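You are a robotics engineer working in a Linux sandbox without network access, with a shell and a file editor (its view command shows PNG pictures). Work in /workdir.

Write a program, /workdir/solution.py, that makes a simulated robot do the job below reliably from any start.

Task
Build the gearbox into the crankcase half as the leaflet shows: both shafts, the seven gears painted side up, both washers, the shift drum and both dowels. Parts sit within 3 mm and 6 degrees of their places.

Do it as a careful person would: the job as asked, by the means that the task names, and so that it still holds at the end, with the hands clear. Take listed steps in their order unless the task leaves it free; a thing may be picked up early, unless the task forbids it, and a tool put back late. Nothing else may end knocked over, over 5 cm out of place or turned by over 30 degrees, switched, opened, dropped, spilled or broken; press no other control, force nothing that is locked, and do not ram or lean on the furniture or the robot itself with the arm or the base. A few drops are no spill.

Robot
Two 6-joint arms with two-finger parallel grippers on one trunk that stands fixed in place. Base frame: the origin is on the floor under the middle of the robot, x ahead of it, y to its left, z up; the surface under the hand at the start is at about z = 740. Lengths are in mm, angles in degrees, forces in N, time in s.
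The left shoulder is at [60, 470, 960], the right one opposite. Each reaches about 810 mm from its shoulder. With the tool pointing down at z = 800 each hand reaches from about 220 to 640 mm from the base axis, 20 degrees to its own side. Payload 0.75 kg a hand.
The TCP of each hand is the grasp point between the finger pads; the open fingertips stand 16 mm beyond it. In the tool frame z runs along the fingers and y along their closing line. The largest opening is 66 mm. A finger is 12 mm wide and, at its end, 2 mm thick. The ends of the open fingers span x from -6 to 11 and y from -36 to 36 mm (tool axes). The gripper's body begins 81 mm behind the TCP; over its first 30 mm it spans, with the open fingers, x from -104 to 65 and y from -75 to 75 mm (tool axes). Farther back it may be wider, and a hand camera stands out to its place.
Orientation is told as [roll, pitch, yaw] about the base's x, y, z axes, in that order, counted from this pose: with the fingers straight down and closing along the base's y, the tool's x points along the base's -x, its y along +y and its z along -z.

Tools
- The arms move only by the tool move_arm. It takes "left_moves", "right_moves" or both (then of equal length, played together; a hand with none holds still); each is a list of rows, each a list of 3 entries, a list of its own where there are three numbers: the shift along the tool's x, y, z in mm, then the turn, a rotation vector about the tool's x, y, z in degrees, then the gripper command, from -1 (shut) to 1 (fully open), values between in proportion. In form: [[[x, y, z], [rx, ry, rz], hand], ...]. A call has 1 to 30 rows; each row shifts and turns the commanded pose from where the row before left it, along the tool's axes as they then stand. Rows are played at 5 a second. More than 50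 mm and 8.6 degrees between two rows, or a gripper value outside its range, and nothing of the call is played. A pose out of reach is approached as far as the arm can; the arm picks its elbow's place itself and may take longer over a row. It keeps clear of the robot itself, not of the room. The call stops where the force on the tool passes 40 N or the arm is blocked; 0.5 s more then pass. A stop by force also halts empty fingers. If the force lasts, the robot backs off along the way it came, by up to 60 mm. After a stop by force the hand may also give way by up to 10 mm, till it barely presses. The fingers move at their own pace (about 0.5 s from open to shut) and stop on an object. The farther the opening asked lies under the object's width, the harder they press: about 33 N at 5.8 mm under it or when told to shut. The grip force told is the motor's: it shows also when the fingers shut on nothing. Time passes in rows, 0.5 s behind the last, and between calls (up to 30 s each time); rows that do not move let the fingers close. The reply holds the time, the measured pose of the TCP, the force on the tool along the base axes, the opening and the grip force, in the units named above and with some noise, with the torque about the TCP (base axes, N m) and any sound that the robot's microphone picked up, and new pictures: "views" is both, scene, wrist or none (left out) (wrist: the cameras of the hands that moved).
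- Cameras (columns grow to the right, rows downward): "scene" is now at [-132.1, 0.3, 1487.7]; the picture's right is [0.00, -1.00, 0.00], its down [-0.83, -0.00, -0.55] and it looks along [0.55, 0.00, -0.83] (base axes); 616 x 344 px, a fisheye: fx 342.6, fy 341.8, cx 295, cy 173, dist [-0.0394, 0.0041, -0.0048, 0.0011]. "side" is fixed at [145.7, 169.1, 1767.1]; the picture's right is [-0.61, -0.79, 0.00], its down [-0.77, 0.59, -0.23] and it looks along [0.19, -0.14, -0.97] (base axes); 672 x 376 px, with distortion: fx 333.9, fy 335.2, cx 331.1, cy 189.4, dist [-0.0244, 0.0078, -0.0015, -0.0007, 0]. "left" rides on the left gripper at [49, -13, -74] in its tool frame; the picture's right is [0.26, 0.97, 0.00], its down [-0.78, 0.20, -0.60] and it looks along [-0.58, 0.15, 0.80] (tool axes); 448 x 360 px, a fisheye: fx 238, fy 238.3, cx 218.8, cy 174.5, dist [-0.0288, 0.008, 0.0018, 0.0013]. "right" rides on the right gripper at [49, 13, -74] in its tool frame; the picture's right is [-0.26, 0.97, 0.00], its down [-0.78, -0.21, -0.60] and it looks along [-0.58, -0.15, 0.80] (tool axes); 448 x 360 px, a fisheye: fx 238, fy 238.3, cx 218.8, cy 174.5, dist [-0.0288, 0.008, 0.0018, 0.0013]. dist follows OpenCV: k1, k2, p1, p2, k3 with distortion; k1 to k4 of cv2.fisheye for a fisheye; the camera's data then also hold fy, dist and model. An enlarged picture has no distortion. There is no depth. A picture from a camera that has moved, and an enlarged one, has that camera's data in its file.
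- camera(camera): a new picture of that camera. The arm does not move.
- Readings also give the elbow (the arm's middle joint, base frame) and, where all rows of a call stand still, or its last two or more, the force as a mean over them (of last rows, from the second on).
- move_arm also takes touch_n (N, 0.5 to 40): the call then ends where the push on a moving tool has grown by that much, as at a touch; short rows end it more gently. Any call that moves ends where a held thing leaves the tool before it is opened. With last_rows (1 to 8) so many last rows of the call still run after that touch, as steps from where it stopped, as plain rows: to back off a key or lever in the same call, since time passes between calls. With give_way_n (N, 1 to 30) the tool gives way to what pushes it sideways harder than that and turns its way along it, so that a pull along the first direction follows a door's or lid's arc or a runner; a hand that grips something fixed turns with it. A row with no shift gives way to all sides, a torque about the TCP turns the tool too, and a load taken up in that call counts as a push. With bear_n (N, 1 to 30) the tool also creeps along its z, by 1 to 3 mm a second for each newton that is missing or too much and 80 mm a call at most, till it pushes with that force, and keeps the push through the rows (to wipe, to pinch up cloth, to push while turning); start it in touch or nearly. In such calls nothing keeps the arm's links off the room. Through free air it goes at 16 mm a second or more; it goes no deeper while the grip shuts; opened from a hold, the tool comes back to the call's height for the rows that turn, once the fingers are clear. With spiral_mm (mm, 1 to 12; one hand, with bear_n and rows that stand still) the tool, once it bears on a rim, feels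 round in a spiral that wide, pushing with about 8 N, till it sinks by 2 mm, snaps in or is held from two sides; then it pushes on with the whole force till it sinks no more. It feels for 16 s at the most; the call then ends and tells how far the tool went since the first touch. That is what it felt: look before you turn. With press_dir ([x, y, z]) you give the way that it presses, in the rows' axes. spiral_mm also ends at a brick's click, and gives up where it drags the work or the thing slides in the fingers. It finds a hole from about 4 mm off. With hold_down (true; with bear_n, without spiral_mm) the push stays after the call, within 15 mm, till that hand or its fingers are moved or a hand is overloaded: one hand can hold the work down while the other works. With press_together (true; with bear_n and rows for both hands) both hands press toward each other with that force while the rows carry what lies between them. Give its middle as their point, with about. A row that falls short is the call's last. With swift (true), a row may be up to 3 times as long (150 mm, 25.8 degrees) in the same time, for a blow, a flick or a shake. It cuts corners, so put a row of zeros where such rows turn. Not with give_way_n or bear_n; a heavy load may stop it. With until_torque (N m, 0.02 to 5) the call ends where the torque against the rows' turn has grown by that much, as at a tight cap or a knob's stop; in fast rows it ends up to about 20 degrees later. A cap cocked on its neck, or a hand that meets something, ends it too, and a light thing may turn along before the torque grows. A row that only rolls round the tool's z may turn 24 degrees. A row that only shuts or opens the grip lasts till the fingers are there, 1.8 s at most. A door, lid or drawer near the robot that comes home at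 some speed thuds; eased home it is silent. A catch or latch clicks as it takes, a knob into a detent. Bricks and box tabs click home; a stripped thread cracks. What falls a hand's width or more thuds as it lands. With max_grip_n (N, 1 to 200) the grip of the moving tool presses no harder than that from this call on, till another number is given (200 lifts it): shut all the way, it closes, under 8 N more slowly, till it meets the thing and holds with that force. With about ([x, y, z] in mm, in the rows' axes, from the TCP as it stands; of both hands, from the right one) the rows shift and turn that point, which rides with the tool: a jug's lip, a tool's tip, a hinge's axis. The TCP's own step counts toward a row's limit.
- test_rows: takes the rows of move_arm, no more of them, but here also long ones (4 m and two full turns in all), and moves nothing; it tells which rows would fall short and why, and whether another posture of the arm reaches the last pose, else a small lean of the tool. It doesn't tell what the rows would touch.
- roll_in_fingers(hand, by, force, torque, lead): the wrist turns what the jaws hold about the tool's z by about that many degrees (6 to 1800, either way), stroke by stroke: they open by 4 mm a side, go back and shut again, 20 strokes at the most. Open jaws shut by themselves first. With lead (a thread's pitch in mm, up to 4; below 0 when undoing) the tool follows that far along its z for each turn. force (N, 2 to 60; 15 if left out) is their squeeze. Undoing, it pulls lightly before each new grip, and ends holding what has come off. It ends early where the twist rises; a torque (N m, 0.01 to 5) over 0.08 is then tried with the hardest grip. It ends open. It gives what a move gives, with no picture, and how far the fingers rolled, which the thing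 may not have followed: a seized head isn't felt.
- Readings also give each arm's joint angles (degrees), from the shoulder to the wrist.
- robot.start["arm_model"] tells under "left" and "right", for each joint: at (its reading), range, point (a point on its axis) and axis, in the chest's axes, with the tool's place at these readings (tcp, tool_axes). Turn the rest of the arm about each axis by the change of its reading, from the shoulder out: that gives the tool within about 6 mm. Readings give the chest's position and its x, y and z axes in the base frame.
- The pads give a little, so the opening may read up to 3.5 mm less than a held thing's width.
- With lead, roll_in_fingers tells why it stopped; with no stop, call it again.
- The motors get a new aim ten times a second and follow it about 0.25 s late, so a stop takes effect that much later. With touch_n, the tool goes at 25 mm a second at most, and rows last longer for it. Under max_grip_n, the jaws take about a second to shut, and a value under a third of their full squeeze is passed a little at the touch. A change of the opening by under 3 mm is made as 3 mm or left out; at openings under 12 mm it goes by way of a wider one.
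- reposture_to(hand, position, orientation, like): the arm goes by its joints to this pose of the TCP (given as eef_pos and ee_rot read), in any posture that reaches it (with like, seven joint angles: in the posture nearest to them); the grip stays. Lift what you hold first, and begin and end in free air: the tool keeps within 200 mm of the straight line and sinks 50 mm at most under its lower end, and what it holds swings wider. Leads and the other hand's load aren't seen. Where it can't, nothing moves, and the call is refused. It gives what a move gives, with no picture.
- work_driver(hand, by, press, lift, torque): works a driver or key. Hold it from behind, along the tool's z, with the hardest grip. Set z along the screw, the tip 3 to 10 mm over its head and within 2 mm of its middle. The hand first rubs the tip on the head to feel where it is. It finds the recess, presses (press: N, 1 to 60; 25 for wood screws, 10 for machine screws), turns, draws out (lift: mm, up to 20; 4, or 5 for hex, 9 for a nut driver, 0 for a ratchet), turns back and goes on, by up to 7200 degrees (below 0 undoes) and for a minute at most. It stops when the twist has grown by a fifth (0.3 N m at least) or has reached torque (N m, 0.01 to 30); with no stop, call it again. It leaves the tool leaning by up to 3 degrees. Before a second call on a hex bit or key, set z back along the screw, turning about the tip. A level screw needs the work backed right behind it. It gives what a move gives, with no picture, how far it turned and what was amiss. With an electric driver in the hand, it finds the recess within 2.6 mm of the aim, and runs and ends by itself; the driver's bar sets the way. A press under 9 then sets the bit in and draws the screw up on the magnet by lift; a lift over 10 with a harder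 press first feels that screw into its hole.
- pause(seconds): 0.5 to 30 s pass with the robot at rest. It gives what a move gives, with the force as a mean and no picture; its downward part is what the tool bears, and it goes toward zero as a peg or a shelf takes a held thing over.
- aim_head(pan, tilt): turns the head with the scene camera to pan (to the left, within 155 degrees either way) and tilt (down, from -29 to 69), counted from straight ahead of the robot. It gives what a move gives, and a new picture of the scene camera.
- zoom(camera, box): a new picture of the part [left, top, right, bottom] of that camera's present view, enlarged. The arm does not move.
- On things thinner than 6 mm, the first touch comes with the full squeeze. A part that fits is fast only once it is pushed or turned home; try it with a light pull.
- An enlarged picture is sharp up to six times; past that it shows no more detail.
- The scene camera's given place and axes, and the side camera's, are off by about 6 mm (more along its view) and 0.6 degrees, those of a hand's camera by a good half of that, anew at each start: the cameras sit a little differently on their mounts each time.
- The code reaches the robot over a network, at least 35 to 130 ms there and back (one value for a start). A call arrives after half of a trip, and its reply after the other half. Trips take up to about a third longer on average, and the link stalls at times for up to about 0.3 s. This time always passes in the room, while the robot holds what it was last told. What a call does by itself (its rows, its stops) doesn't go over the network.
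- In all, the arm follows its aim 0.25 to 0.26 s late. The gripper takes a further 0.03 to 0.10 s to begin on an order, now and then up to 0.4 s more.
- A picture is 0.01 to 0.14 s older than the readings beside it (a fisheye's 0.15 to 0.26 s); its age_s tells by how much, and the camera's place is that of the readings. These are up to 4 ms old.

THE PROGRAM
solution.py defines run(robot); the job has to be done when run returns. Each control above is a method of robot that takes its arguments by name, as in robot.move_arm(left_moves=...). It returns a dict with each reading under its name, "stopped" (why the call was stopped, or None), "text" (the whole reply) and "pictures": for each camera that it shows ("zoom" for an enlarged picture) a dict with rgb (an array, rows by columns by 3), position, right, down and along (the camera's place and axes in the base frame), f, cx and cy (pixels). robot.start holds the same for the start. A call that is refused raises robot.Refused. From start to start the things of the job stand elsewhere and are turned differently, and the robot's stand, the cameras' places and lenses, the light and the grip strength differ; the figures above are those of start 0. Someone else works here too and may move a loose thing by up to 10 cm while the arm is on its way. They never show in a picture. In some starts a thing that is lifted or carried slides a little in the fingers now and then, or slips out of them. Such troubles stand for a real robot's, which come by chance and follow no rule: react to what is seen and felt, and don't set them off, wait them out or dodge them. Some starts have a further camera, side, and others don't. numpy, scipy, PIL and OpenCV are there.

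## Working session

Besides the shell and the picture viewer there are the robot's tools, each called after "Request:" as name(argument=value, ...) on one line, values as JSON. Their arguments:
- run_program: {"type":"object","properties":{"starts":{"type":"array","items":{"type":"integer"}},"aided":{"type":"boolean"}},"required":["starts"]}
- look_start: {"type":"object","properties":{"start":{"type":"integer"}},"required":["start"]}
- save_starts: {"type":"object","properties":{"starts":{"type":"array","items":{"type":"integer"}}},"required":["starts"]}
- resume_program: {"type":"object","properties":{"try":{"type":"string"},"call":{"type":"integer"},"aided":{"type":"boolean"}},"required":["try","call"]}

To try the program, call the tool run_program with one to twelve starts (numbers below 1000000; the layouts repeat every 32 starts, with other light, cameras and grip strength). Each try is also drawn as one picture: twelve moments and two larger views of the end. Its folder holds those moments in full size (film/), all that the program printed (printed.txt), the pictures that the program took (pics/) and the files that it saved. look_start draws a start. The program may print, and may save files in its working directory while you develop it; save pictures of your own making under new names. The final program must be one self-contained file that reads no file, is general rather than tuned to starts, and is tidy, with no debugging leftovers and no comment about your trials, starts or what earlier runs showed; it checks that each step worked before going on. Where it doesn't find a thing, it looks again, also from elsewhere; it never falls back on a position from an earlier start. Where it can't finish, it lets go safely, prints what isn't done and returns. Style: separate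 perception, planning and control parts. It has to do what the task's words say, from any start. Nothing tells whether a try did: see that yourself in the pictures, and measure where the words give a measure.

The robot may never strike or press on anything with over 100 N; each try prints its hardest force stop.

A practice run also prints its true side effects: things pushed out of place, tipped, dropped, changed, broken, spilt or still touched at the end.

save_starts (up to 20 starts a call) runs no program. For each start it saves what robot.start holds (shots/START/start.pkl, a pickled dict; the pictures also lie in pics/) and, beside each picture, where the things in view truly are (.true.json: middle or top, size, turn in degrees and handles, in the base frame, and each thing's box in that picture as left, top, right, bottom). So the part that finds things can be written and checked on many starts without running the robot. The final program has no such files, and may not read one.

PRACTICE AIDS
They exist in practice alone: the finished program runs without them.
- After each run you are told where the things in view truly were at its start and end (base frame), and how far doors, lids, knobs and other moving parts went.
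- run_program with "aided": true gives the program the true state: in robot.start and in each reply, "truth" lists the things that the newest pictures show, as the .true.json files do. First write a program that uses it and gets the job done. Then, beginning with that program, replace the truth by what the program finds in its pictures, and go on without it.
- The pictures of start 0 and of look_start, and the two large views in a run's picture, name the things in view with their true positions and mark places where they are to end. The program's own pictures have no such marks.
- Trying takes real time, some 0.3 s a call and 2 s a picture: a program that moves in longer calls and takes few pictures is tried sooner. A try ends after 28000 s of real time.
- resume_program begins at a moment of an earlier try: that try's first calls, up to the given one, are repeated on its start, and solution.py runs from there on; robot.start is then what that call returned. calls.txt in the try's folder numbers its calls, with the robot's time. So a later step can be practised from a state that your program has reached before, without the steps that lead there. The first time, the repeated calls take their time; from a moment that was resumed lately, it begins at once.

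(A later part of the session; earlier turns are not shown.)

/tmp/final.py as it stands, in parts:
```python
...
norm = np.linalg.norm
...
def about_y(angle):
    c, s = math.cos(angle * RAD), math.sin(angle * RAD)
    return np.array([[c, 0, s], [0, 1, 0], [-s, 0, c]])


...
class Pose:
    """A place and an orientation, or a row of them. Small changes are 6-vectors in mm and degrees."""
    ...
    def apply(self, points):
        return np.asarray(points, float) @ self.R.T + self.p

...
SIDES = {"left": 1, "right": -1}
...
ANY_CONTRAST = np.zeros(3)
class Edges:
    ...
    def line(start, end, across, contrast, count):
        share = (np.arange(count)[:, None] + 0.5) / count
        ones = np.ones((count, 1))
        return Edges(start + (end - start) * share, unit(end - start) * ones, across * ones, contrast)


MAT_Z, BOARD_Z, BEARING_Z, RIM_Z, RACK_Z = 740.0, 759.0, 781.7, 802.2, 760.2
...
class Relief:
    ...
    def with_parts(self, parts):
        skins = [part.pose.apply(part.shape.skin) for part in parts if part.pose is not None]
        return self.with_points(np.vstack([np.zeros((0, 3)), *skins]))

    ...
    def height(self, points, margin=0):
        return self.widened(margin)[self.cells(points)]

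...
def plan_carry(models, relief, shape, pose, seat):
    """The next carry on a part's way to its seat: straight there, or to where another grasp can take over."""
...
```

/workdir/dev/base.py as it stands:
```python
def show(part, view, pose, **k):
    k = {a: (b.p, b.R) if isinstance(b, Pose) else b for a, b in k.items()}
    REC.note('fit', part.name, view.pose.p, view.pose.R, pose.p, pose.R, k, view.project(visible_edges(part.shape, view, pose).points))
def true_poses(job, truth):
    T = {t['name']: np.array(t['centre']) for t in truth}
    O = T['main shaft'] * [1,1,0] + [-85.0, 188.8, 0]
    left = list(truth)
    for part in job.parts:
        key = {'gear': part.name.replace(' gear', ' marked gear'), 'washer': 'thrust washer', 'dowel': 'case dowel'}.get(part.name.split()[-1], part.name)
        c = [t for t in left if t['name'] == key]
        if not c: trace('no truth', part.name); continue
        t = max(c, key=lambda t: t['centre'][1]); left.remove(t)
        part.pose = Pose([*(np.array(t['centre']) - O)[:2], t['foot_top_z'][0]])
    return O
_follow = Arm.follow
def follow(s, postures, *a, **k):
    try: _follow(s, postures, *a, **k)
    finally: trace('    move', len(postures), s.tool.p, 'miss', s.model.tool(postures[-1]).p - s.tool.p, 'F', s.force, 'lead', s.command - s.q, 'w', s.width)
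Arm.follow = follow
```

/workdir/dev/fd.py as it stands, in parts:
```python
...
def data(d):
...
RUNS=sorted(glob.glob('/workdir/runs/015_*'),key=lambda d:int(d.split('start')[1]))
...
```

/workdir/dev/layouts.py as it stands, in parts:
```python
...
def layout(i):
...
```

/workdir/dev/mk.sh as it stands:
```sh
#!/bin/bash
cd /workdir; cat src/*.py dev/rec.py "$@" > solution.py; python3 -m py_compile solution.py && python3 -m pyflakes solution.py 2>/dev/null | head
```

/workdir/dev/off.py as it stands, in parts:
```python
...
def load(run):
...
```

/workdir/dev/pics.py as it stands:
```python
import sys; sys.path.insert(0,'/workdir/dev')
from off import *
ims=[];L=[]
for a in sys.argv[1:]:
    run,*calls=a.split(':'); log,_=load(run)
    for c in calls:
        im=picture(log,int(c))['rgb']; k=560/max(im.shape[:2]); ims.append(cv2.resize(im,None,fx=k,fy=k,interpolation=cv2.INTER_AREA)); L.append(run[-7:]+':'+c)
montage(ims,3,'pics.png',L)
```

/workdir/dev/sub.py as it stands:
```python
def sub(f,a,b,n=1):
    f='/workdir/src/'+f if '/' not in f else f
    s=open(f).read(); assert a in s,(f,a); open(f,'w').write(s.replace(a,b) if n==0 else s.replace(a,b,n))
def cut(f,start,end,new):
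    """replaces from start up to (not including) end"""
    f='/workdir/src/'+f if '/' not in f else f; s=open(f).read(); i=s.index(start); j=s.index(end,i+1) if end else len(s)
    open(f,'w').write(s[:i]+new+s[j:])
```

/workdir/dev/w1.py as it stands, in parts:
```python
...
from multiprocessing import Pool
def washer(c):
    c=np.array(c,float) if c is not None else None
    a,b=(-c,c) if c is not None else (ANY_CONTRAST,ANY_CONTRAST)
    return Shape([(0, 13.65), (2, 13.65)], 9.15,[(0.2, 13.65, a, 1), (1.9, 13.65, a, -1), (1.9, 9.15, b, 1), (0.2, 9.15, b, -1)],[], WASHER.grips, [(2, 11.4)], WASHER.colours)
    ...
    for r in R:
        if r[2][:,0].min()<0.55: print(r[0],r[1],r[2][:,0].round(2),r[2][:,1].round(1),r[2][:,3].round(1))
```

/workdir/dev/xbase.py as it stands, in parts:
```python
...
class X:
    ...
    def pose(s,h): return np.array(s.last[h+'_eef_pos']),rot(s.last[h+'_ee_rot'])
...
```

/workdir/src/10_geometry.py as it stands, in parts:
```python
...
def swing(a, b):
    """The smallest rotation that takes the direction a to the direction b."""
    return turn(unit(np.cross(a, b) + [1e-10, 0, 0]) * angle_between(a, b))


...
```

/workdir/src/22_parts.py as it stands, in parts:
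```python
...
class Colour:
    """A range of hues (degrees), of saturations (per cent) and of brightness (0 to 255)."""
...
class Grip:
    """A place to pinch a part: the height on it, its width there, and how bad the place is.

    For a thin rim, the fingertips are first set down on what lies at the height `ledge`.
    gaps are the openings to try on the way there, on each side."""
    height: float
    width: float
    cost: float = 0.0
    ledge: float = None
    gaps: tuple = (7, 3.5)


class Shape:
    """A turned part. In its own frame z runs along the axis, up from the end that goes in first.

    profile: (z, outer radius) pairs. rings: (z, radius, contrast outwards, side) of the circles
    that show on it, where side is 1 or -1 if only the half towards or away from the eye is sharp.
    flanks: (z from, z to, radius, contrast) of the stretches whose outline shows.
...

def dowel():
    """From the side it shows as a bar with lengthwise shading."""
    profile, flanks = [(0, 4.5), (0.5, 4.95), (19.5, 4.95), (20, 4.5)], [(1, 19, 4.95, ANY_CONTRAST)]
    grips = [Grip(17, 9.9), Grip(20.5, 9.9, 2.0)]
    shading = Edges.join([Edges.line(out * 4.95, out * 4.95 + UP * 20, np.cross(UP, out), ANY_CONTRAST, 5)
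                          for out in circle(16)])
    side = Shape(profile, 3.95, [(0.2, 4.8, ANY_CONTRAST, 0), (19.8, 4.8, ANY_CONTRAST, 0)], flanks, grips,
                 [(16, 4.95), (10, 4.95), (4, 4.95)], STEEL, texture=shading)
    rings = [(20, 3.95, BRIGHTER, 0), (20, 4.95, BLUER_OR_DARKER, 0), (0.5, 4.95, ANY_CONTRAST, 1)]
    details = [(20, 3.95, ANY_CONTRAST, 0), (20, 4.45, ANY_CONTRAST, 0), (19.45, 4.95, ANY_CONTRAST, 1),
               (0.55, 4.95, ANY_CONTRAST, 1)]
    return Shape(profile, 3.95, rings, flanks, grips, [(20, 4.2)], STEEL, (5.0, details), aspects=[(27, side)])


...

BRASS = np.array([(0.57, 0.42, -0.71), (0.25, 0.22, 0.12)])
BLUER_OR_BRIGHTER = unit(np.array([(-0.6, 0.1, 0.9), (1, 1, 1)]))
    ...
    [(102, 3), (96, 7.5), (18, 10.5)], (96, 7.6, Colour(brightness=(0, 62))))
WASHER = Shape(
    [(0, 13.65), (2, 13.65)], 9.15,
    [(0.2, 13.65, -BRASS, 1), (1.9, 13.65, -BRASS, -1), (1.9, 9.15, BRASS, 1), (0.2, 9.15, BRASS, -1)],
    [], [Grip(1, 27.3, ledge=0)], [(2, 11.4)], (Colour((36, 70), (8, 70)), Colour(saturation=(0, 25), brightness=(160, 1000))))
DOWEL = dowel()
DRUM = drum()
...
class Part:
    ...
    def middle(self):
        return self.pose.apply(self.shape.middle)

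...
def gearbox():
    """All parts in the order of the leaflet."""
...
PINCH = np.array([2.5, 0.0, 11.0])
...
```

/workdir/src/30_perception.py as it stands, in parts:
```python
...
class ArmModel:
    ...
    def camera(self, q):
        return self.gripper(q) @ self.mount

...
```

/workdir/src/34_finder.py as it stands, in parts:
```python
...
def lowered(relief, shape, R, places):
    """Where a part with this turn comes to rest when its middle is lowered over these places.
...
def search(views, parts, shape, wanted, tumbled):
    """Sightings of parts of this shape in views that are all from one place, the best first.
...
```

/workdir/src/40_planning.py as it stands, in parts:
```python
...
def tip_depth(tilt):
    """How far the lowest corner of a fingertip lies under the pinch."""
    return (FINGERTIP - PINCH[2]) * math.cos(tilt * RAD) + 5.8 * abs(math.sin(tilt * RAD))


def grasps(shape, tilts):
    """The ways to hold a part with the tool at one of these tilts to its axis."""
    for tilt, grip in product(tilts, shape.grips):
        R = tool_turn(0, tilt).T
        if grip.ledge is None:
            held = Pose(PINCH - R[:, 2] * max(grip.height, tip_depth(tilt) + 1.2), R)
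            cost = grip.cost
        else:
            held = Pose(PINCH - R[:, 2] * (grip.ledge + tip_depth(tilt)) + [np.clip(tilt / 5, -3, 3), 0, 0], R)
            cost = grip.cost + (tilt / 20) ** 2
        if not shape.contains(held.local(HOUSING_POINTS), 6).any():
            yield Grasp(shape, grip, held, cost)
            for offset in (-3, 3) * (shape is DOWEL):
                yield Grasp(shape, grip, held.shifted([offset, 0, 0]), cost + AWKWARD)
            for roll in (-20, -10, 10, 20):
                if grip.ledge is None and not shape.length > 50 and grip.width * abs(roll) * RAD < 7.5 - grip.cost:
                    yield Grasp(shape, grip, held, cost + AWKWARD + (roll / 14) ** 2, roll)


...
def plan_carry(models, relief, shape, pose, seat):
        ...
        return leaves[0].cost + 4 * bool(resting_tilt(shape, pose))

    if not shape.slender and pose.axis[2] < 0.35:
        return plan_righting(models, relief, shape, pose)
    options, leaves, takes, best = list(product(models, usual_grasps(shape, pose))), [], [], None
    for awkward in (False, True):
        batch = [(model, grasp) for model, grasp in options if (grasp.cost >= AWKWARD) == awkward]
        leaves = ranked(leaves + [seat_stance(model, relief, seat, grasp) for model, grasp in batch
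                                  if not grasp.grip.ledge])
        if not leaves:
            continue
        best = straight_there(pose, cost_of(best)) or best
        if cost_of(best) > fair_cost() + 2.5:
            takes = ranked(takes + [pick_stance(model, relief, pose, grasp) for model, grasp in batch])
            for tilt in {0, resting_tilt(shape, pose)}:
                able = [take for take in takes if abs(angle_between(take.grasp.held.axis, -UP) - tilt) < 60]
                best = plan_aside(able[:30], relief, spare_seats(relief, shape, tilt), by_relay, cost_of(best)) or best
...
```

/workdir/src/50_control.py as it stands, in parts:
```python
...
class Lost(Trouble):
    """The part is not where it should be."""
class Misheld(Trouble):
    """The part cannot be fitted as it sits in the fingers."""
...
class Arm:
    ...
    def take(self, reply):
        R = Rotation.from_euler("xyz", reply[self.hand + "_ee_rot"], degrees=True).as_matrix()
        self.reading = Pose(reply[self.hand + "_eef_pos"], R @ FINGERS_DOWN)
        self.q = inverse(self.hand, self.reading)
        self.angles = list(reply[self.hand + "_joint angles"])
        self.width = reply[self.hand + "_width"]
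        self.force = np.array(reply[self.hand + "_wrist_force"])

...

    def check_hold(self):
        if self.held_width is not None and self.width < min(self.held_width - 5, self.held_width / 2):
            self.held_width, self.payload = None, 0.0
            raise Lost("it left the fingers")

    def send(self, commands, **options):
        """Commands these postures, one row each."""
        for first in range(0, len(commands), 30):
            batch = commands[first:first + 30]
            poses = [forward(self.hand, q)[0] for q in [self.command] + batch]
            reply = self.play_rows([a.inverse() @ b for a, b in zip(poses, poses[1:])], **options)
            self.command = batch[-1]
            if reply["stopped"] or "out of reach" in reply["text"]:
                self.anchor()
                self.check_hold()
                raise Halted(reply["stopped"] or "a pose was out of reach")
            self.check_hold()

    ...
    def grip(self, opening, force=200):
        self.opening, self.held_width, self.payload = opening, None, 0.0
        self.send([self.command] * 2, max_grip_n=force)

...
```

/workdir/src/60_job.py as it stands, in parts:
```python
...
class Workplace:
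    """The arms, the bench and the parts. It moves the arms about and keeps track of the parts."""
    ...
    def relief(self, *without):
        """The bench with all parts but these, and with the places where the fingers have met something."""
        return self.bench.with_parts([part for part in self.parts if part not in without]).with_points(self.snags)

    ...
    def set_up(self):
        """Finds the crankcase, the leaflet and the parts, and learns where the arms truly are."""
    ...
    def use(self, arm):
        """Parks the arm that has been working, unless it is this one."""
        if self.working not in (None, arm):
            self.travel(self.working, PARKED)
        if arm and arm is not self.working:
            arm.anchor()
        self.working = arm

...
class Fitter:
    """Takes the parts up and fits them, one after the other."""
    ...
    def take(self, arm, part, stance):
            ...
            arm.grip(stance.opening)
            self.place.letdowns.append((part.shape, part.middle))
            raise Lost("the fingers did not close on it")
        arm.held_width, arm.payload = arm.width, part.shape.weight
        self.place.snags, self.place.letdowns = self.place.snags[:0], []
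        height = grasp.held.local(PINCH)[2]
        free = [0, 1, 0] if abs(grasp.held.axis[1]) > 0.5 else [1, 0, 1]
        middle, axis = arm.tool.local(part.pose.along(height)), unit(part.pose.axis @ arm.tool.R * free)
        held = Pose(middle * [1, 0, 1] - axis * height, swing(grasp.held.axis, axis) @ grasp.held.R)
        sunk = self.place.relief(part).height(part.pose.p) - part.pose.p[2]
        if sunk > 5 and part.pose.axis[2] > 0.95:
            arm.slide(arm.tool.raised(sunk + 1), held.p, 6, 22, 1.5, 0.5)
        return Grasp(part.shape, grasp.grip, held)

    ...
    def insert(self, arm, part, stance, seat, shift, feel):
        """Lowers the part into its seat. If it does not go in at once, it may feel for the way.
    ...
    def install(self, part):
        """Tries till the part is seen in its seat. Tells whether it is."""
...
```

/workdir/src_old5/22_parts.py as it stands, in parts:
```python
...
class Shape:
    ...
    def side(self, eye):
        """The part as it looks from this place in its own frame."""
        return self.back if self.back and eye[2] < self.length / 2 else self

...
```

```bash
cd /workdir; python3 - <<'EOF'
import json,glob
f=sorted(glob.glob('/workdir/shots/*/pics/*scene*.true.json'))[0]
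d=json.load(open(f)); d=d if isinstance(d,list) else d.get('things',d)
for t in d:
    if any(k in t['name'] for k in ('washer','white','dowel')): print({k:v for k,v in t.items() if k!='box'})
EOF
cat runs/02[56]_*/trace.txt | grep " held " | sed 's/\[/ [ /g; s/\]/ ] /g' | python3 -c "
import sys,numpy as np,re,collections
D=collections.defaultdict(list)
for l in sys.stdin:
    m=re.search(r'held (.*?) (\d+) (\d+) shift  \[(.*?)\]',l); n=m.group(1); n='washer' if 'washer' in n else 'dowel' if 'dowel' in n else n
    v=[float(x) for x in m.group(4).split()]; D[n].append(v+[int(m.group(2))/(int(m.group(3))+8)])
for n,v in D.items(): v=np.array(v); print(n,len(v),np.median(v,0).round(2),np.percentile(v[:,3],[0,5,20]).round(2))
"
```

```text
{'name': 'white marked gear', 'centre': [239.0, 162.0, 748.0], 'size': [27.0, 27.0, 15.0], 'yaw': 0.0, 'tilt': 0, 'foot_top_z': [740.0, 755.0]}
{'name': 'thrust washer', 'centre': [282.0, -200.0, 748.0], 'size': [28.0, 27.0, 2.0], 'yaw': 90.0, 'tilt': 0, 'foot_top_z': [747.0, 749.0]}
{'name': 'case dowel', 'centre': [282.0, -336.0, 750.0], 'size': [10.0, 10.0, 20.0], 'yaw': 117.0, 'tilt': 0, 'foot_top_z': [740.0, 760.0]}
{'name': 'thrust washer', 'centre': [264.0, -293.0, 741.0], 'size': [28.0, 27.0, 2.0], 'yaw': 56.0, 'tilt': 0, 'foot_top_z': [740.0, 742.0]}
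{'name': 'case dowel', 'centre': [366.0, -306.0, 750.0], 'size': [10.0, 10.0, 20.0], 'yaw': 103.0, 'tilt': 0, 'foot_top_z': [740.0, 760.0]}Traceback (most recent call last):
  File "<string>", line 5, in <module>
    m=re.search(r'held (.*?) (\d+) (\d+) shift  \[(.*?)\]',l); n=m.group(1); n='washer' if 'washer' in n else 'dowel' if 'dowel' in n else n
                                                                 ^^^^^^^
AttributeError: 'NoneType' object has no attribute 'group'
```

```bash
cd /workdir; cat runs/02[56]_*/trace.txt | grep " held .* shift" | python3 -c "
import sys,numpy as np,re,collections
D=collections.defaultdict(list)
for l in sys.stdin:
    m=re.search(r'held (.*?) (\d+) (\d+) shift \[(.*?)\]',l); n=m.group(1); n='washer' if 'washer' in n else 'dowel' if 'dowel' in n else n
    v=[float(x) for x in m.group(4).split()]; D[n].append(v+[int(m.group(2))/(int(m.group(3))+8)])
for n,v in D.items(): v=np.array(v); print(n,len(v),np.median(v,0).round(2),np.percentile(v[:,3],[0,5,20]).round(2))
"; OMP_NUM_THREADS=1 python3 dev/w3.py "[(ro,ri*ro/13.5,lo,2-lo) for ro in (13.6,13.7,) for ri in (8.75,8.8,8.85) for lo in (0.15,0.22,0.3)]"
```

```text
main shaft 37 [ 0.08  0.09 -0.66  0.72] [0.59 0.63 0.67]
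countershaft 30 [ 0.23 -0.06 -0.68  0.8 ] [0.35 0.67 0.73]
red gear 23 [ 0.19  0.   -0.23  0.71] [0.58 0.64 0.66]
yellow gear 23 [-0.02 -0.02 -0.11  0.7 ] [0.63 0.64 0.67]
green gear 23 [-0.35  0.03  0.    0.76] [0.62 0.63 0.67]
blue gear 23 [-0.14  0.03 -0.07  0.72] [0.3  0.56 0.57]
white gear 23 [ 0.02  0.02 -0.11  0.72] [0.54 0.56 0.65]
orange gear 22 [ 0.16  0.03 -0.15  0.62] [0.56 0.57 0.59]
purple gear 22 [-0.28 -0.02 -0.14  0.67] [0.57 0.59 0.6 ]
washer 52 [-0.27 -0.06 -0.15  0.48] [0.21 0.22 0.38]
shift drum 30 [-0.    0.14  0.05  0.67] [0.37 0.54 0.57]
dowel 58 [ 0.    0.05 -0.7   0.82] [0.67 0.75 0.79]
(False, 13.6, 8.814814814814815, 0.15, 1.85) share pct [0.48 0.6  0.71 0.8  0.82] median shift [ 0.43  0.09 -1.48] spread [1.23 0.19 0.6 ]
(False, 13.6, 8.814814814814815, 0.22, 1.78) share pct [0.49 0.62 0.73 0.8  0.83] median shift [ 0.47  0.11 -1.57] spread [1.23 0.21 0.57]
(False, 13.6, 8.814814814814815, 0.3, 1.7) share pct [0.51 0.57 0.76 0.81 0.83] median shift [ 0.47  0.11 -1.67] spread [1.23 0.22 0.59]
(False, 13.6, 8.865185185185185, 0.15, 1.85) share pct [0.47 0.63 0.76 0.81 0.83] median shift [ 0.36  0.09 -1.39] spread [1.22 0.2  0.6 ]
(False, 13.6, 8.865185185185185, 0.22, 1.78) share pct [0.54 0.6  0.78 0.82 0.84] median shift [ 0.38  0.1  -1.51] spread [1.21 0.2  0.61]
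(False, 13.6, 8.865185185185185, 0.3, 1.7) share pct [0.53 0.6  0.75 0.79 0.82] median shift [ 0.44  0.12 -1.5 ] spread [1.08 0.19 0.65]
(False, 13.6, 8.915555555555555, 0.15, 1.85) share pct [0.56 0.66 0.79 0.81 0.84] median shift [ 0.35  0.1  -1.32] spread [1.27 0.2  0.64]
(False, 13.6, 8.915555555555555, 0.22, 1.78) share pct [0.52 0.63 0.76 0.8  0.82] median shift [ 0.37  0.11 -1.36] spread [1.23 0.2  0.66]
(False, 13.6, 8.915555555555555, 0.3, 1.7) share pct [0.52 0.54 0.62 0.68 0.72] median shift [ 0.38  0.08 -1.21] spread [1.14 0.18 0.64]
(False, 13.7, 8.87962962962963, 0.15, 1.85) share pct [0.47 0.65 0.74 0.8  0.83] median shift [ 0.11  0.12 -0.9 ] spread [1.26 0.16 0.48]
(False, 13.7, 8.87962962962963, 0.22, 1.78) share pct [0.51 0.67 0.77 0.81 0.84] median shift [ 0.16  0.11 -0.97] spread [1.26 0.17 0.52]
(False, 13.7, 8.87962962962963, 0.3, 1.7) share pct [0.49 0.71 0.78 0.81 0.84] median shift [ 0.18  0.11 -1.04] spread [1.27 0.17 0.54]
(False, 13.7, 8.93037037037037, 0.15, 1.85) share pct [0.49 0.73 0.78 0.82 0.84] median shift [ 0.05  0.11 -0.75] spread [1.23 0.17 0.55]
(False, 13.7, 8.93037037037037, 0.22, 1.78) share pct [0.56 0.75 0.8  0.82 0.84] median shift [ 0.08  0.11 -0.86] spread [1.21 0.18 0.54]
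(False, 13.7, 8.93037037037037, 0.3, 1.7) share pct [0.58 0.63 0.73 0.79 0.82] median shift [ 0.1   0.1  -0.83] spread [1.09 0.17 0.61]
(False, 13.7, 8.98111111111111, 0.15, 1.85) share pct [0.56 0.74 0.79 0.81 0.83] median shift [ 0.02  0.07 -0.66] spread [1.25 0.16 0.62]
(False, 13.7, 8.98111111111111, 0.22, 1.78) share pct [0.58 0.68 0.76 0.79 0.82] median shift [ 0.02  0.09 -0.77] spread [1.24 0.16 0.64]
(False, 13.7, 8.98111111111111, 0.3, 1.7) share pct [0.53 0.55 0.63 0.67 0.72] median shift [ 0.03  0.08 -0.61] spread [1.14 0.15 0.67]
```

```bash
cd /workdir; python3 - <<'EOF'
s=open('/workdir/dev/w1.py').read()
i=s.index('def washer'); j=s.index('def one')
s=s[:i]+'''def washer(c,ro=13.72,ri=8.95):
    c=np.array(c,float) if c is not None else None
    a,b=(-c,c) if c is not None else (ANY_CONTRAST,ANY_CONTRAST)
    return Shape([(0, ro), (2, ro)], ri,[(0.2, ro, a, 1), (1.8, ro, a, -1), (1.8, ri, b, 1), (0.2, ri, b, -1)],[], WASHER.grips, [(2, 11.4)], WASHER.colours)
V={'any':washer(None),'old':washer(BRASS),'chroma':washer([(0.5,0.3,-0.8),(0.25,0.22,0.12)]),'chroma2':washer([(0.46,0.31,-0.83),(0.36,0.3,0.05)])}
'''+s[j:].replace("min()<0.55","min()<0.6")
open('/workdir/dev/w1.py','w').write(s)
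EOF
OMP_NUM_THREADS=1 python3 dev/w1.py; cat dev/f8.py
```

```text
86
any share pct [0.36 0.71 0.79 0.82 0.85] shift from old [0. 0. 0. 0.]
old share pct [0.22 0.28 0.46 0.67 0.74] shift from old [0.28 0.61 1.17 4.07]
chroma share pct [0.34 0.46 0.7  0.77 0.82] shift from old [0.18 0.33 0.68 4.14]
chroma2 share pct [0.34 0.65 0.74 0.79 0.82] shift from old [0.16 0.31 1.   4.12]
020_start37 467 [0.81 0.54 0.71 0.76] [-2.4 -2.1 -2.3 -2.3] [-1.4 -2.1 -1.8 -1.7]
020_start44 469 [0.78 0.44 0.72 0.76] [1.1 1.3 1.2 1.2] [-0.8 -1.2 -1.  -0.9]
020_start53 573 [0.36 0.27 0.34 0.34] [-0.7 -0.4 -0.7 -0.2] [ 1.4  0.3  0.7 -0.7]
020_start63 448 [0.82 0.4  0.7  0.74] [-1.5 -1.7 -1.4 -1.5] [-0.8 -0.4 -0.9 -0.8]
023_start70 499 [0.77 0.48 0.68 0.77] [ 0.3 -0.   0.4  0.4] [-1.6 -1.  -1.8 -1.8]
023_start76 447 [0.83 0.44 0.73 0.77] [1.9 2.2 2.  2. ] [-0.5 -1.1 -0.8 -0.8]
24_start102 502 [0.8  0.48 0.71 0.75] [0.2 0.2 0.2 0.2] [-0.7 -0.6 -0.7 -0.7]
024_start75 471 [0.62 0.47 0.53 0.48] [-0.6 -0.5 -0.5 -1. ] [-2.5 -2.6 -2.6 -1.4]
25_start140 475 [0.84 0.57 0.75 0.81] [0.1 0.1 0.2 0.2] [-0.7 -0.8 -0.9 -0.9]
025_start64 422 [0.46 0.62 0.69 0.69] [2.3 4.5 4.5 4.5] [-2.8 -6.2 -6.3 -6.2]
025_start66 394 [0.82 0.6  0.74 0.78] [1.2 1.5 1.4 1.4] [ 0.4 -0.3 -0.  -0. ]
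025_start67 439 [0.79 0.57 0.75 0.78] [0.4 0.4 0.5 0.6] [-0.3 -0.2 -0.6 -0.7]
025_start67 499 [0.8  0.46 0.7  0.74] [1.8 1.9 1.8 1.8] [-0.9 -1.1 -1.  -1. ]
025_start71 448 [0.82 0.44 0.7  0.75] [-3.4 -3.2 -3.4 -3.3] [-1.  -1.3 -0.9 -1.1]
025_start71 484 [0.72 0.45 0.48 0.63] [-1.7 -1.8 -2.  -1.9] [-1.4 -1.5 -1.1 -1. ]
025_start73 620 [0.5  0.31 0.49 0.47] [0.2 0.5 0.7 0.7] [ 0.5 -0.6 -0.8 -0.7]
025_start77 405 [0.74 0.53 0.84 0.83] [-1.7 -1.7 -1.6 -1.6] [-0.4 -0.3 -0.6 -0.6]
026_start80 508 [0.82 0.6  0.74 0.76] [0.4 0.3 0.3 0.4] [0.6 0.5 0.6 0.6]
026_start81 465 [0.81 0.48 0.74 0.76] [-0.1  0.   0.   0. ] [-0.4 -0.5 -0.6 -0.5]
026_start83 419 [0.71 0.59 0.61 0.66] [2.6 2.8 2.9 2.9] [0.6 0.3 0.2 0.2]
026_start84 395 [0.81 0.23 0.46 0.66] [-0.7 -1.4 -0.7 -0.8] [-1.5 -0.7 -1.5 -1.4]
026_start84 398 [0.79 0.29 0.46 0.66] [-0.8 -1.1 -0.8 -0.9] [-1.3 -0.7 -1.2 -1.2]
026_start84 401 [0.82 0.22 0.44 0.67] [-0.7 -1.4 -0.9 -0.8] [-1.2  0.  -0.7 -1.1]
026_start84 431 [0.82 0.32 0.47 0.7 ] [-0.3 -1.  -0.4 -0.4] [-1.3 -0.4 -1.1 -1. ]
026_start84 434 [0.81 0.28 0.47 0.7 ] [-0.2 -0.5 -0.3 -0.3] [-1.4 -0.9 -1.3 -1.2]
026_start84 437 [0.82 0.26 0.44 0.66] [-0.1 -0.7 -0.2 -0.2] [-1.2 -0.2 -1.  -1. ]
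026_start84 467 [0.82 0.28 0.44 0.65] [-0.1 -0.5 -0.1 -0.2] [-0.8 -0.2 -0.8 -0.8]
026_start84 470 [0.82 0.29 0.5  0.69] [-0.  -0.6 -0.2 -0.1] [-0.9 -0.1 -0.6 -0.7]
026_start85 466 [0.84 0.43 0.79 0.83] [-1.6 -0.8 -1.5 -1.5] [-0.1 -2.7 -0.3 -0.4]
026_start88 382 [0.79 0.59 0.77 0.78] [0.  0.1 0.  0. ] [-0.6 -0.7 -0.6 -0.7]
026_start91 407 [0.78 0.51 0.71 0.78] [1.2 1.2 1.4 1.3] [-1.6 -1.6 -1.9 -1.8]
026_start94 417 [0.8  0.45 0.65 0.73] [ 0.3 -0.2 -0.2 -0.2] [-1.6 -0.5 -0.6 -0.7]
exec(open('/workdir/dev/fd.py').read())
from multiprocessing import Pool
def one(d):
    D=data(d); parts=gearbox(); bench=D['bench']; t0=time.time(); out=[]
    low=lambda places: bench.height(places,-2)<RACK_Z+2
    def ident(views,tag):
        for v in views: v.blockers=v.blockers+parts
        for shape in (COUNTERSHAFT, MAIN_SHAFT, *GEARS.values(), DRUM, WASHER, DOWEL):
            ps=[p for p in parts if p.pose is None and p.shape is shape]
            if ps:
                for p,pose in zip(ps,[s.pose for s in search(views,parts,shape,low,False) if s.merit>least_merit(shape)]): p.pose=pose; p.tag=tag
    ident(D['tiles'],'t')
    for k,v in enumerate(D['hands'][1::2]): ident([v],f'h{k}')
    for p in parts:
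        key={'gear':p.name.replace(' gear',' marked gear'),'washer':'thrust washer','dowel':'case dowel'}.get(p.name.split()[-1],p.name)
        if p.pose is None: out.append(f'{p.name} MISSING'); continue
        e=min([norm(t['b']-p.middle) for t in D['truth'] if t['name']==key],default=-1)
        if e>3 or e<0 or p.tag!='t': out.append(f'{p.name} {p.tag} {e:.1f}')
    return f"{d[-7:]} {time.time()-t0:.0f}s "+' | '.join(out)
with Pool(2) as P:
    for l in P.imap(one,RUNS): print(l,flush=True)
```

```bash
cd /workdir; cp -r src src_old9; cat > dev/w4.py <<'EOF'
exec(open('/workdir/dev/fd.py').read())
from multiprocessing import Pool
def washer(c,ro=13.72,ri=8.95,hi=1.8):
    c=np.array(c,float); a,b=(-c,c)
    return Shape([(0, ro), (2, ro)], ri,[(0.2, ro, a, 1), (hi, ro, a, -1), (hi, ri, b, 1), (0.2, ri, b, -1)],[], WASHER.grips, [(2, 11.4)], WASHER.colours)
V={'old':WASHER,'radii':washer(BRASS),'c2':washer([(0.46,0.31,-0.83),(0.36,0.3,0.05)]),'c3':washer([(0.46,0.31,-0.83),(0.3,0.26,0.08)])}
def one(d):
    global WASHER
    D=data(d); bench=D['bench']; out=[]; parts=gearbox()
    low=lambda places: bench.height(places,-2)<RACK_Z+2
    T=[t['b'] for t in D['truth'] if t['name']=='thrust washer']
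    for p in parts:
        t=[t for t in D['truth'] if t['name']==p.name.replace(' gear',' marked gear')]
        if t and 'gear' in p.name: p.pose=Pose([*t[0]['b'][:2],740])
    for views in [D['tiles']]+[[v] for v in D['hands'][1::2]]:
        row=[]
        for v in views: v.blockers=v.blockers+parts
        for name,shape in V.items():
            WASHER=shape
            S=search(views,parts,shape,low,False)
            good=[max([s.merit for s in S if norm(t-s.pose.apply(shape.middle))<5],default=0) for t in T]; bad=[s.merit for s in S if min([norm(t-s.pose.apply(shape.middle)) for t in T],default=0)>=7]
            row.append((good+[0,0])[:2]+[max(bad,default=0)])
        out.append((len(views)>1,np.array(row)))
    return out
with Pool(2) as P: R=sum(P.map(one,RUNS),[])
for tiles in (True,False):
    A=np.array([r for t,r in R if t==tiles]); seen=A[:,:,:2].max(1)>0.4
    for j,name in enumerate(V): print(tiles,name,'good',seen.sum(),np.percentile(A[:,j,:2][seen],[0,5,10,25,50]).round(2),'bad',np.sort(A[:,j,2])[-5:].round(2))
EOF
time OMP_NUM_THREADS=1 python3 dev/w4.py
```

```text
True old good 24 [0.74 0.78 0.79 0.85 0.87] bad [0.33 0.35 0.35 0.36 0.37]
True radii good 24 [0.   0.69 0.74 0.75 0.76] bad [0.33 0.33 0.34 0.35 0.81]
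True c2 good 24 [0.   0.11 0.71 0.73 0.73] bad [0.32 0.35 0.35 0.76 0.79]
True c3 good 24 [0.   0.11 0.71 0.74 0.75] bad [0.35 0.35 0.35 0.76 0.79]
False old good 33 [0.65 0.72 0.73 0.86 0.9 ] bad [0.39 0.41 0.46 0.47 0.49]
False radii good 33 [0.65 0.69 0.74 0.85 0.9 ] bad [0.38 0.4  0.4  0.45 0.49]
False c2 good 33 [0.65 0.68 0.71 0.84 0.89] bad [0.37 0.39 0.4  0.4  0.45]
False c3 good 33 [0.65 0.68 0.71 0.84 0.89] bad [0.39 0.4  0.41 0.45 0.58]
real	9m11.750s
user	17m15.551s
sys	0m4.941s
```

```bash
cd /workdir; python3 - <<'EOF'
import sys; sys.path.insert(0,'/workdir/dev')
from sub import *
sub('22_parts.py','BRASS = np.array([(0.57, 0.42, -0.71), (0.25, 0.22, 0.12)])','BRASS = np.array([(0.46, 0.31, -0.83), (0.34, 0.29, 0.07)])')
cut('22_parts.py','WASHER = Shape(','DOWEL = dowel()','WASHER = washer()\n')
sub('22_parts.py','def dowel():','''def washer():
    """From afar its bore looks a little wider than it is. Where it mirrors the light, it looks white."""
    def outline(outer, inner, top):
        return [(0.2, outer, -BRASS, 1), (top, outer, -BRASS, -1), (top, inner, BRASS, 1), (0.2, inner, BRASS, -1)]

    colours = (Colour((36, 70), (8, 70)), Colour(saturation=(0, 25), brightness=(160, 1000)))
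    return Shape([(0, 13.7), (2, 13.7)], 9.0, outline(13.65, 9.15, 1.9), [], [Grip(1, 27.3, ledge=0)], [(2, 11.4)],
                 colours, (5.0, outline(13.72, 8.95, 1.8)))


def dowel():''')
s=open('/workdir/dev/w4.py').read(); i=s.index("V={"); j=s.index("def one")
open('/workdir/dev/w4.py','w').write(s[:i]+"V={'new':WASHER}\n"+s[j:])
EOF
time OMP_NUM_THREADS=1 python3 dev/w4.py; python3 dev/pics.py 026_start91:448:449:451:454:455
```

```text
True new good 24 [0.73 0.76 0.77 0.78 0.81] bad [0.33 0.34 0.35 0.35 0.37]
False new good 33 [0.65 0.72 0.73 0.86 0.9 ] bad [0.39 0.41 0.41 0.47 0.57]
real	2m15.624s
user	4m14.425s
sys	0m1.545s
```

View /workdir/view/pics.png

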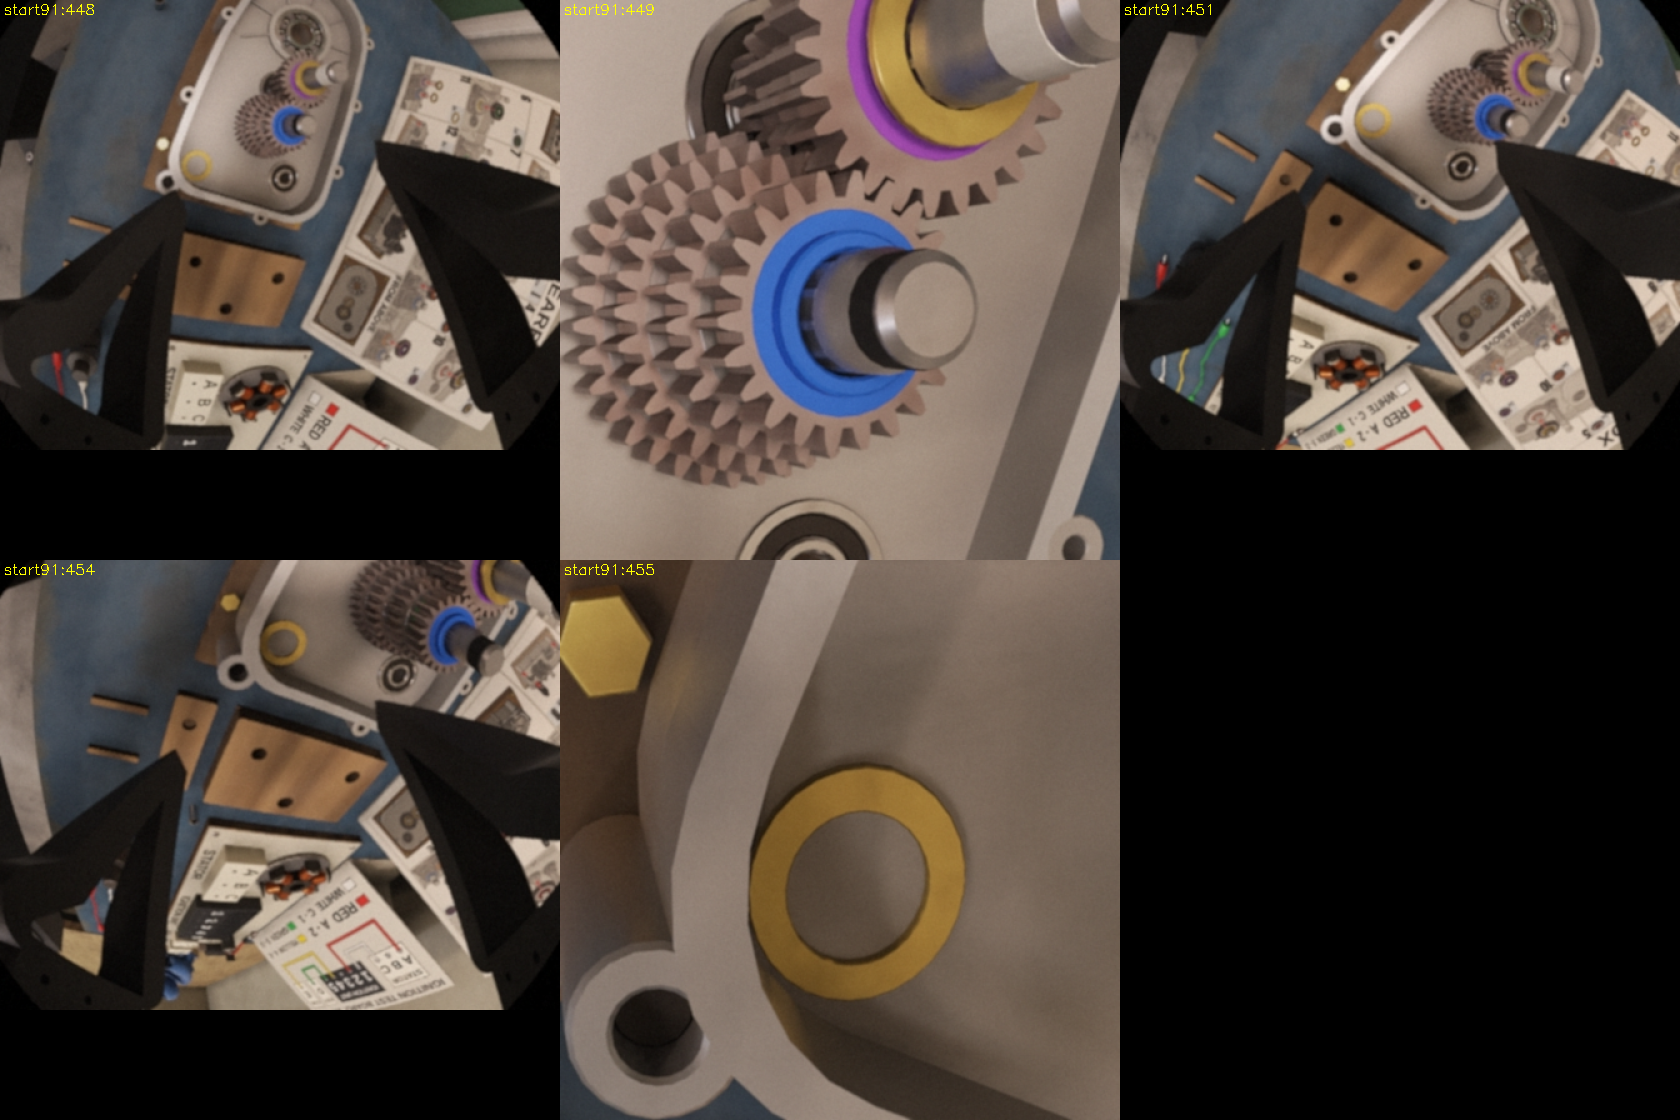

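```bash
cd /workdir; python3 - <<'EOF'
import sys; sys.path.insert(0,'/workdir/dev')
from sub import *
sub('22_parts.py','BRASS = np.array([(0.46, 0.31, -0.83), (0.34, 0.29, 0.07)])\n','')
cut('22_parts.py','def washer():','def dowel():','''def washer():
    """From afar its bore looks a little wider than it is. Where it mirrors the light, it looks white."""
    def outline(outer, inner, top, brass):
        brass = np.array(brass)
        return [(0.2, outer, -brass, 1), (top, outer, -brass, -1), (top, inner, brass, 1), (0.2, inner, brass, -1)]

    rings = outline(13.65, 9.15, 1.9, [(0.57, 0.42, -0.71), (0.25, 0.22, 0.12)])
    details = outline(13.72, 8.95, 1.8, [(0.46, 0.31, -0.83), (0.36, 0.3, 0.05)])
    grips = [Grip(1, 27.3, ledge=0), *(Grip(1, 6.8, 5.0, 0, (5,), offset) for offset in (10.3, -10.3))]
    colours = (Colour((36, 70), (8, 70)), Colour(saturation=(0, 25), brightness=(160, 1000)))
    return Shape([(0, 13.7), (2, 13.7)], 9.0, rings, [], grips, [(2, 11.4)], colours, (5.0, details))


''')
sub('22_parts.py','''    gaps are the openings to try on the way there, on each side."""''','''    gaps are the openings to try on the way there, on each side. With one finger in the bore,
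    the part's axis lies at `offset` along the closing line."""''')
sub('22_parts.py','''    gaps: tuple = (7, 3.5)
''','''    gaps: tuple = (7, 3.5)
    offset: float = 0.0

    @property
    def fits_in(self):
        """Whether a part that is held like this can be put in its place."""
        return not (self.ledge or self.offset)
''')
sub('40_planning.py','''            held = Pose(PINCH - R[:, 2] * (grip.ledge + tip_depth(tilt)) + [np.clip(tilt / 5, -3, 3), 0, 0], R)
''','''            aside = [0, grip.offset, 0] if grip.offset else [np.clip(tilt / 5, -3, 3), 0, 0]
            held = Pose(PINCH - R[:, 2] * (grip.ledge + tip_depth(tilt)) + aside, R)
''')
sub('40_planning.py','if not grasp.grip.ledge])','if grasp.grip.fits_in])')
sub('60_job.py','''        held = Pose(middle * [1, 0, 1] - axis * height, swing(grasp.held.axis, axis) @ grasp.held.R)
''','''        middle[1] = grasp.grip.offset
        held = Pose(middle - axis * height, swing(grasp.held.axis, axis) @ grasp.held.R)
''')
sub('50_control.py','''        if self.held_width is not None and self.width < min(self.held_width - 5, self.held_width / 2):
            self.held_width, self.payload = None, 0.0
            raise Lost("it left the fingers")
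''','''        if self.held_width is None:
            return
        if self.width < min(self.held_width / 2, max(self.held_width - 5, 1)):
            self.held_width, self.payload = None, 0.0
            raise Lost("it left the fingers")
        if self.width < self.held_width - 5:
            self.held_width = self.width
            raise Misheld("it has shifted in the fingers")
''')
EOF
grep -n "resume\|robot.start" dev/*.py | head; cat dev/p10.py | head -40; cat src/10_geometry.py | sed -n 1,100p
```

```text
dev/drop1.py:57:    place = Workplace(robot); _rng = np.random.default_rng(int(abs(robot.start['left_eef_pos'][0]) * 1000))
dev/drop1.py:58:    T = {t['name']: np.array(t['centre']) for t in robot.start['truth']}
dev/drop2.py:48:    place = Workplace(robot); _rng = np.random.default_rng(int(abs(robot.start['left_eef_pos'][0]) * 1000))
dev/drop2.py:49:    T = {t['name']: np.array(t['centre']) for t in robot.start['truth']}
dev/exp2.py:3:    T={t['name']:np.array(t['centre']) for t in robot.start['truth']}
dev/exp2.py:9:    if 'side' in robot.start['pictures']:
dev/exp3.py:3:    T={t['name']:np.array(t['centre']) for t in robot.start['truth']}
dev/exp4.py:37:    T = {t['name']: np.array(t['centre']) for t in robot.start['truth']}
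dev/exp4.py:53:            for t in robot.start['truth']:
dev/exp5.py:20:    job = Job(robot); truth = robot.start['truth']; job.set_up()
exec(open('/workdir/dev/layouts.py').read())
from multiprocessing import Pool
CASES=[(0,2,None,180),(1,6,None,180),(3,5,(-46,-19),180),(8,7,(-36,-1),180),(8,8,(34,43),162),(13,5,(-51,31),130),(5,3,None,180),(7,12,None,90),(7,12,(-24,111),90),(9,13,(-50,-201),90),(9,0,(-120,100),90),(2,11,(52,-44),90),(2,13,(-130,20),90),(11,13,(-40,-80),90),(6,1,(-130,20),90),(6,11,(-130,60),90)]
def one(a):
    i,k,place,tilt=a
    O,bench,parts,models=layout(i); t0=time.time()
    for p in parts[:k]: p.pose=p.seat.pose; p.fitted=True
    part=parts[k]; relief=bench.with_parts([p for p in parts if p is not part]); R=about_z(80)@about_y(tilt)
    m=np.array([*(place or part.middle[:2]),0.]); part.pose=Pose(lowered(relief,part.shape,R,m[None])[0][0],R); txt=f'{i} {part.name} {part.middle.round()} t{tilt}:'
    for leg in range(6):
        t1=time.time(); cs=[(plan_carry(models,relief,part.shape,q,part.seat)) for q in like_poses(part.shape,part.pose)]; c=min(cs,key=cost_of)
        if c is None: txt+=' NONE'; break
        txt+=f"\n    {c.take.model.hand[0]} lean {angle_between(c.take.tool.axis,-UP):.0f}/{angle_between(c.leave.tool.axis,-UP):.0f} cost {c.take.cost:.1f}+{c.leave.cost:.1f}+{c.onward:.1f} open {c.take.opening:.0f} to {c.seat.pose.apply(part.shape.middle).round()} t{angle_between(c.seat.pose.axis,UP):.0f} ({time.time()-t1:.0f}s)"
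        part.pose=c.seat.pose
        if c.seat is part.seat: break
    return txt
with Pool(2) as P:
    for l in P.imap(one,[CASES[int(a)] for a in sys.argv[1:]] or CASES): print(l,flush=True)
# ======================================================================================
# Geometry
# ======================================================================================

UP = np.array([0.0, 0.0, 1.0])
RAD = np.pi / 180
norm = np.linalg.norm


def unit(v):
    return v / (norm(v, axis=-1, keepdims=True) + 1e-12)


def turn(vector):
    """Rotation matrix of a rotation vector in degrees."""
    return cv2.Rodrigues(np.asarray(vector, float) * RAD)[0]


def turn_vector(R):
    return Rotation.from_matrix(R).as_rotvec(degrees=True)


def about_y(angle):
    c, s = math.cos(angle * RAD), math.sin(angle * RAD)
    return np.array([[c, 0, s], [0, 1, 0], [-s, 0, c]])


def about_z(angle):
    c, s = math.cos(angle * RAD), math.sin(angle * RAD)
    return np.array([[c, -s, 0], [s, c, 0], [0, 0, 1]])


def angle_between(a, b):
    return math.atan2(norm(np.cross(a, b)), np.dot(a, b)) / RAD


def swing(a, b):
    """The smallest rotation that takes the direction a to the direction b."""
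    return turn(unit(np.cross(a, b) + [1e-10, 0, 0]) * angle_between(a, b))


def circle(count):
    """Unit vectors all round the z axis."""
    a = np.arange(count) * 2 * np.pi / count
    return np.column_stack([np.cos(a), np.sin(a), np.zeros(count)])


def grid(*axes):
    return np.stack(np.meshgrid(*axes, indexing="ij"), -1).reshape(-1, len(axes)).astype(float)


class Pose:
    """A place and an orientation, or a row of them. Small changes are 6-vectors in mm and degrees."""

    def __init__(self, p=(0, 0, 0), R=np.eye(3)):
        self.p, self.R = np.array(p, float), R

    def __matmul__(self, other):
        return Pose(self.p + (self.R @ other.p[..., None])[..., 0], self.R @ other.R)

    def __getitem__(self, index):
        return Pose(self.p[index], self.R[index])

    @property
    def axis(self):
        return self.R[..., 2]

    def inverse(self):
        return Pose(-self.p @ self.R, self.R.T)

    def apply(self, points):
        return np.asarray(points, float) @ self.R.T + self.p

    def local(self, points):
        return (np.asarray(points, float) - self.p) @ self.R

    def along(self, distance):
        return self.p + self.axis * distance

    def shifted(self, shift):
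        return Pose(self.p + shift, self.R)

    def raised(self, height):
        return Pose(self.p + np.multiply.outer(height, UP), self.R)

    def nudged(self, change):
        return Pose(self.p + change[:3], turn(change[3:]) @ self.R)

    def change_to(self, other):
        return np.concatenate([other.p - self.p, turn_vector(other.R @ self.R.T)])

    def towards(self, other, share):
        return self.nudged(self.change_to(other) * share)


FINGERS_DOWN = np.diag([-1.0, 1.0, -1.0])
SIDES = {"left": 1, "right": -1}
SHOULDER = np.array([60.0, 470.0, 960.0])
UPPER_ARM = np.array([59.55, 0.0, 300.0])
FOREARM = 300.0
```

```bash
cd /workdir; python3 - <<'EOF'
import sys; sys.path.insert(0,'/workdir/dev')
from sub import *
cut('50_control.py','    def check_hold(self):','    def send(','''    def check_hold(self):
        if self.held_width is None:
            return
        if self.width < 0.6:
            self.held_width, self.payload = None, 0.0
            raise Lost("it left the fingers")
        if self.width < self.held_width - 5:
            self.held_width = self.width
            raise Misheld("it has shifted in the fingers")

''')
EOF
cat > dev/resume.py <<'EOF'
# practice only: goes on from a moment at which the first DONE parts are fitted
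def main(robot):
    start = dict(robot.start); start['pictures'] = {h: robot.camera(camera=h)['pictures'][h] for h in SIDES}
    start.update({k: v for k, v in robot.pause(seconds=0.5).items() if k != 'pictures'}); robot.start = start
    place = Workplace(robot)
    for part in place.parts[:DONE]: part.pose, part.fitted = part.seat.pose, True
    scan, comb = place.scan_scene, place.comb
    place.comb = lambda *a: None
    place.set_up(); place.comb = comb
    place.parts[DONE].pose, place.parts[DONE].last_seen = None, np.array(LAST, float)
    fitter = Fitter(place)
    for part in place.parts[DONE:UPTO]:
        if not fitter.install(part): break
    place.use(None)
    print([(p.name, p.fitted) for p in place.parts[DONE:UPTO]])
EOF
echo "DONE, UPTO, LAST = 10, 11, (-11, -51, 900)" > /tmp/cfg.py; dev/mk.sh dev/base.py /tmp/cfg.py dev/resume.py; cat dev/layouts.py | head -30
cat > dev/w5.py <<'EOF'
exec(open('/workdir/dev/layouts.py').read())
from multiprocessing import Pool
def one(a):
    i,k,tilt,seed=a; rng=np.random.default_rng(seed)
    O,bench,parts,models=layout(i)
    for p in parts[:k]: p.pose=p.seat.pose; p.fitted=True
    part=parts[k]; relief=bench.with_parts([p for p in parts if p is not part]); R=about_y(tilt)
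    while True:
        m=np.array([rng.uniform(-66,70),rng.uniform(-110,125),0.]); pose=Pose(lowered(relief,part.shape,R,m[None])[0][0],R)
        if relief.height(pose.apply(part.shape.hull)).max()<786 and relief.height(m)>775: break
    t1=time.time(); c=plan_carry(models,relief,part.shape,pose,part.seat)
    return part.name,tilt,m[:2].round(),c and (round(c.cost,1),c.take.grasp.grip.width,c.seat is part.seat),time.time()-t1
K=eval(sys.argv[1]); N=int(sys.argv[2])
with Pool(2) as P:
    for k,tilt in K:
        R=P.map(one,[(s%12,k,tilt,s) for s in range(N)])
        print(R[0][0],tilt,'none',[tuple(r[2]) for r in R if not r[3]],'costs',np.percentile([r[3][0] for r in R if r[3]],[25,50,75,100]),'widths',dict(zip(*np.unique([r[3][1] for r in R if r[3]],return_counts=True))),'t',round(np.mean([r[4] for r in R]),1),flush=True)
EOF
time OMP_NUM_THREADS=1 python3 dev/w5.py "[(10,0)]" 60 | sed 's/np.float64//g; s/np.int64//g'
```

```text
exec(open('/workdir/dev/fd.py').read())
def layout(i):
    T={}
    for f in glob.glob(f'/workdir/shots/{i}/pics/*.true.json'):
        for t in json.load(open(f))['things']: T[(t['name'],tuple(t['centre']))]=t
    if os.path.isdir(f'/workdir/runs/015_start{i}'):
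        T={(t['name'],tuple(t['centre'])):t for t in [n for n in load(f'/workdir/runs/015_start{i}')[1] if n[1]=='truth'][0][2]}
    T=list(T.values()); N={t['name']:np.array(t['centre']) for t in T}
    O=N['main shaft']*[1,1,0]+[-85,188.8,0] if 'main shaft' in N else N['countershaft']*[1,1,0]+[-35,238.8,0]
    base=Pose(-O); bench=Relief.of_surroundings(base,Pose(*pickle.load(open('/workdir/dev/leaf.pkl','rb'))[i])).with_crankcase()
    parts=gearbox(); left=list(T)
    for part in parts:
        key={'gear':part.name.replace(' gear',' marked gear'),'washer':'thrust washer','dowel':'case dowel'}.get(part.name.split()[-1],part.name)
        c=[t for t in left if t['name']==key]
        if not c: continue
        t=max(c,key=lambda t:t['centre'][1]); left.remove(t); m=np.array(t['centre'])-O
        if t['tilt']<3: part.pose=Pose([*m[:2],t['foot_top_z'][0]])
        else:
            opts=[R for R in leanings([t['tilt']],10) if lowered(bench,part.shape,R,m[None])[1][0]]
            R=min(opts,key=lambda R:abs(lowered(bench,part.shape,R,m[None])[0][0,2]+R[2]@part.shape.middle-m[2])) if opts else about_y(t['tilt'])
            if part.shape is DRUM: R={4:about_z(-90),12:about_z(-7),25:about_z(200),14:about_z(90)}[i]@about_y(t['tilt'])
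            part.pose=Pose(m-R@part.shape.middle,R)
    models=[ArmModel(h,base,Pose([49,-13*SIDES[h],-74])) for h in SIDES]
    return O,bench,parts,models
countershaft's washer 0 none [((47.0), (-14.0)), ((52.0), (-43.0)), ((47.0), (-25.0)), ((49.0), (-28.0)), ((39.0), (-7.0)), ((48.0), (-30.0))] costs [ 2.4   4.2   8.47 34.4 ] widths {(6.8): (13), (27.3): (41)} t 3.8
real	1m58.008s
user	3m45.582s
sys	0m1.127s
```

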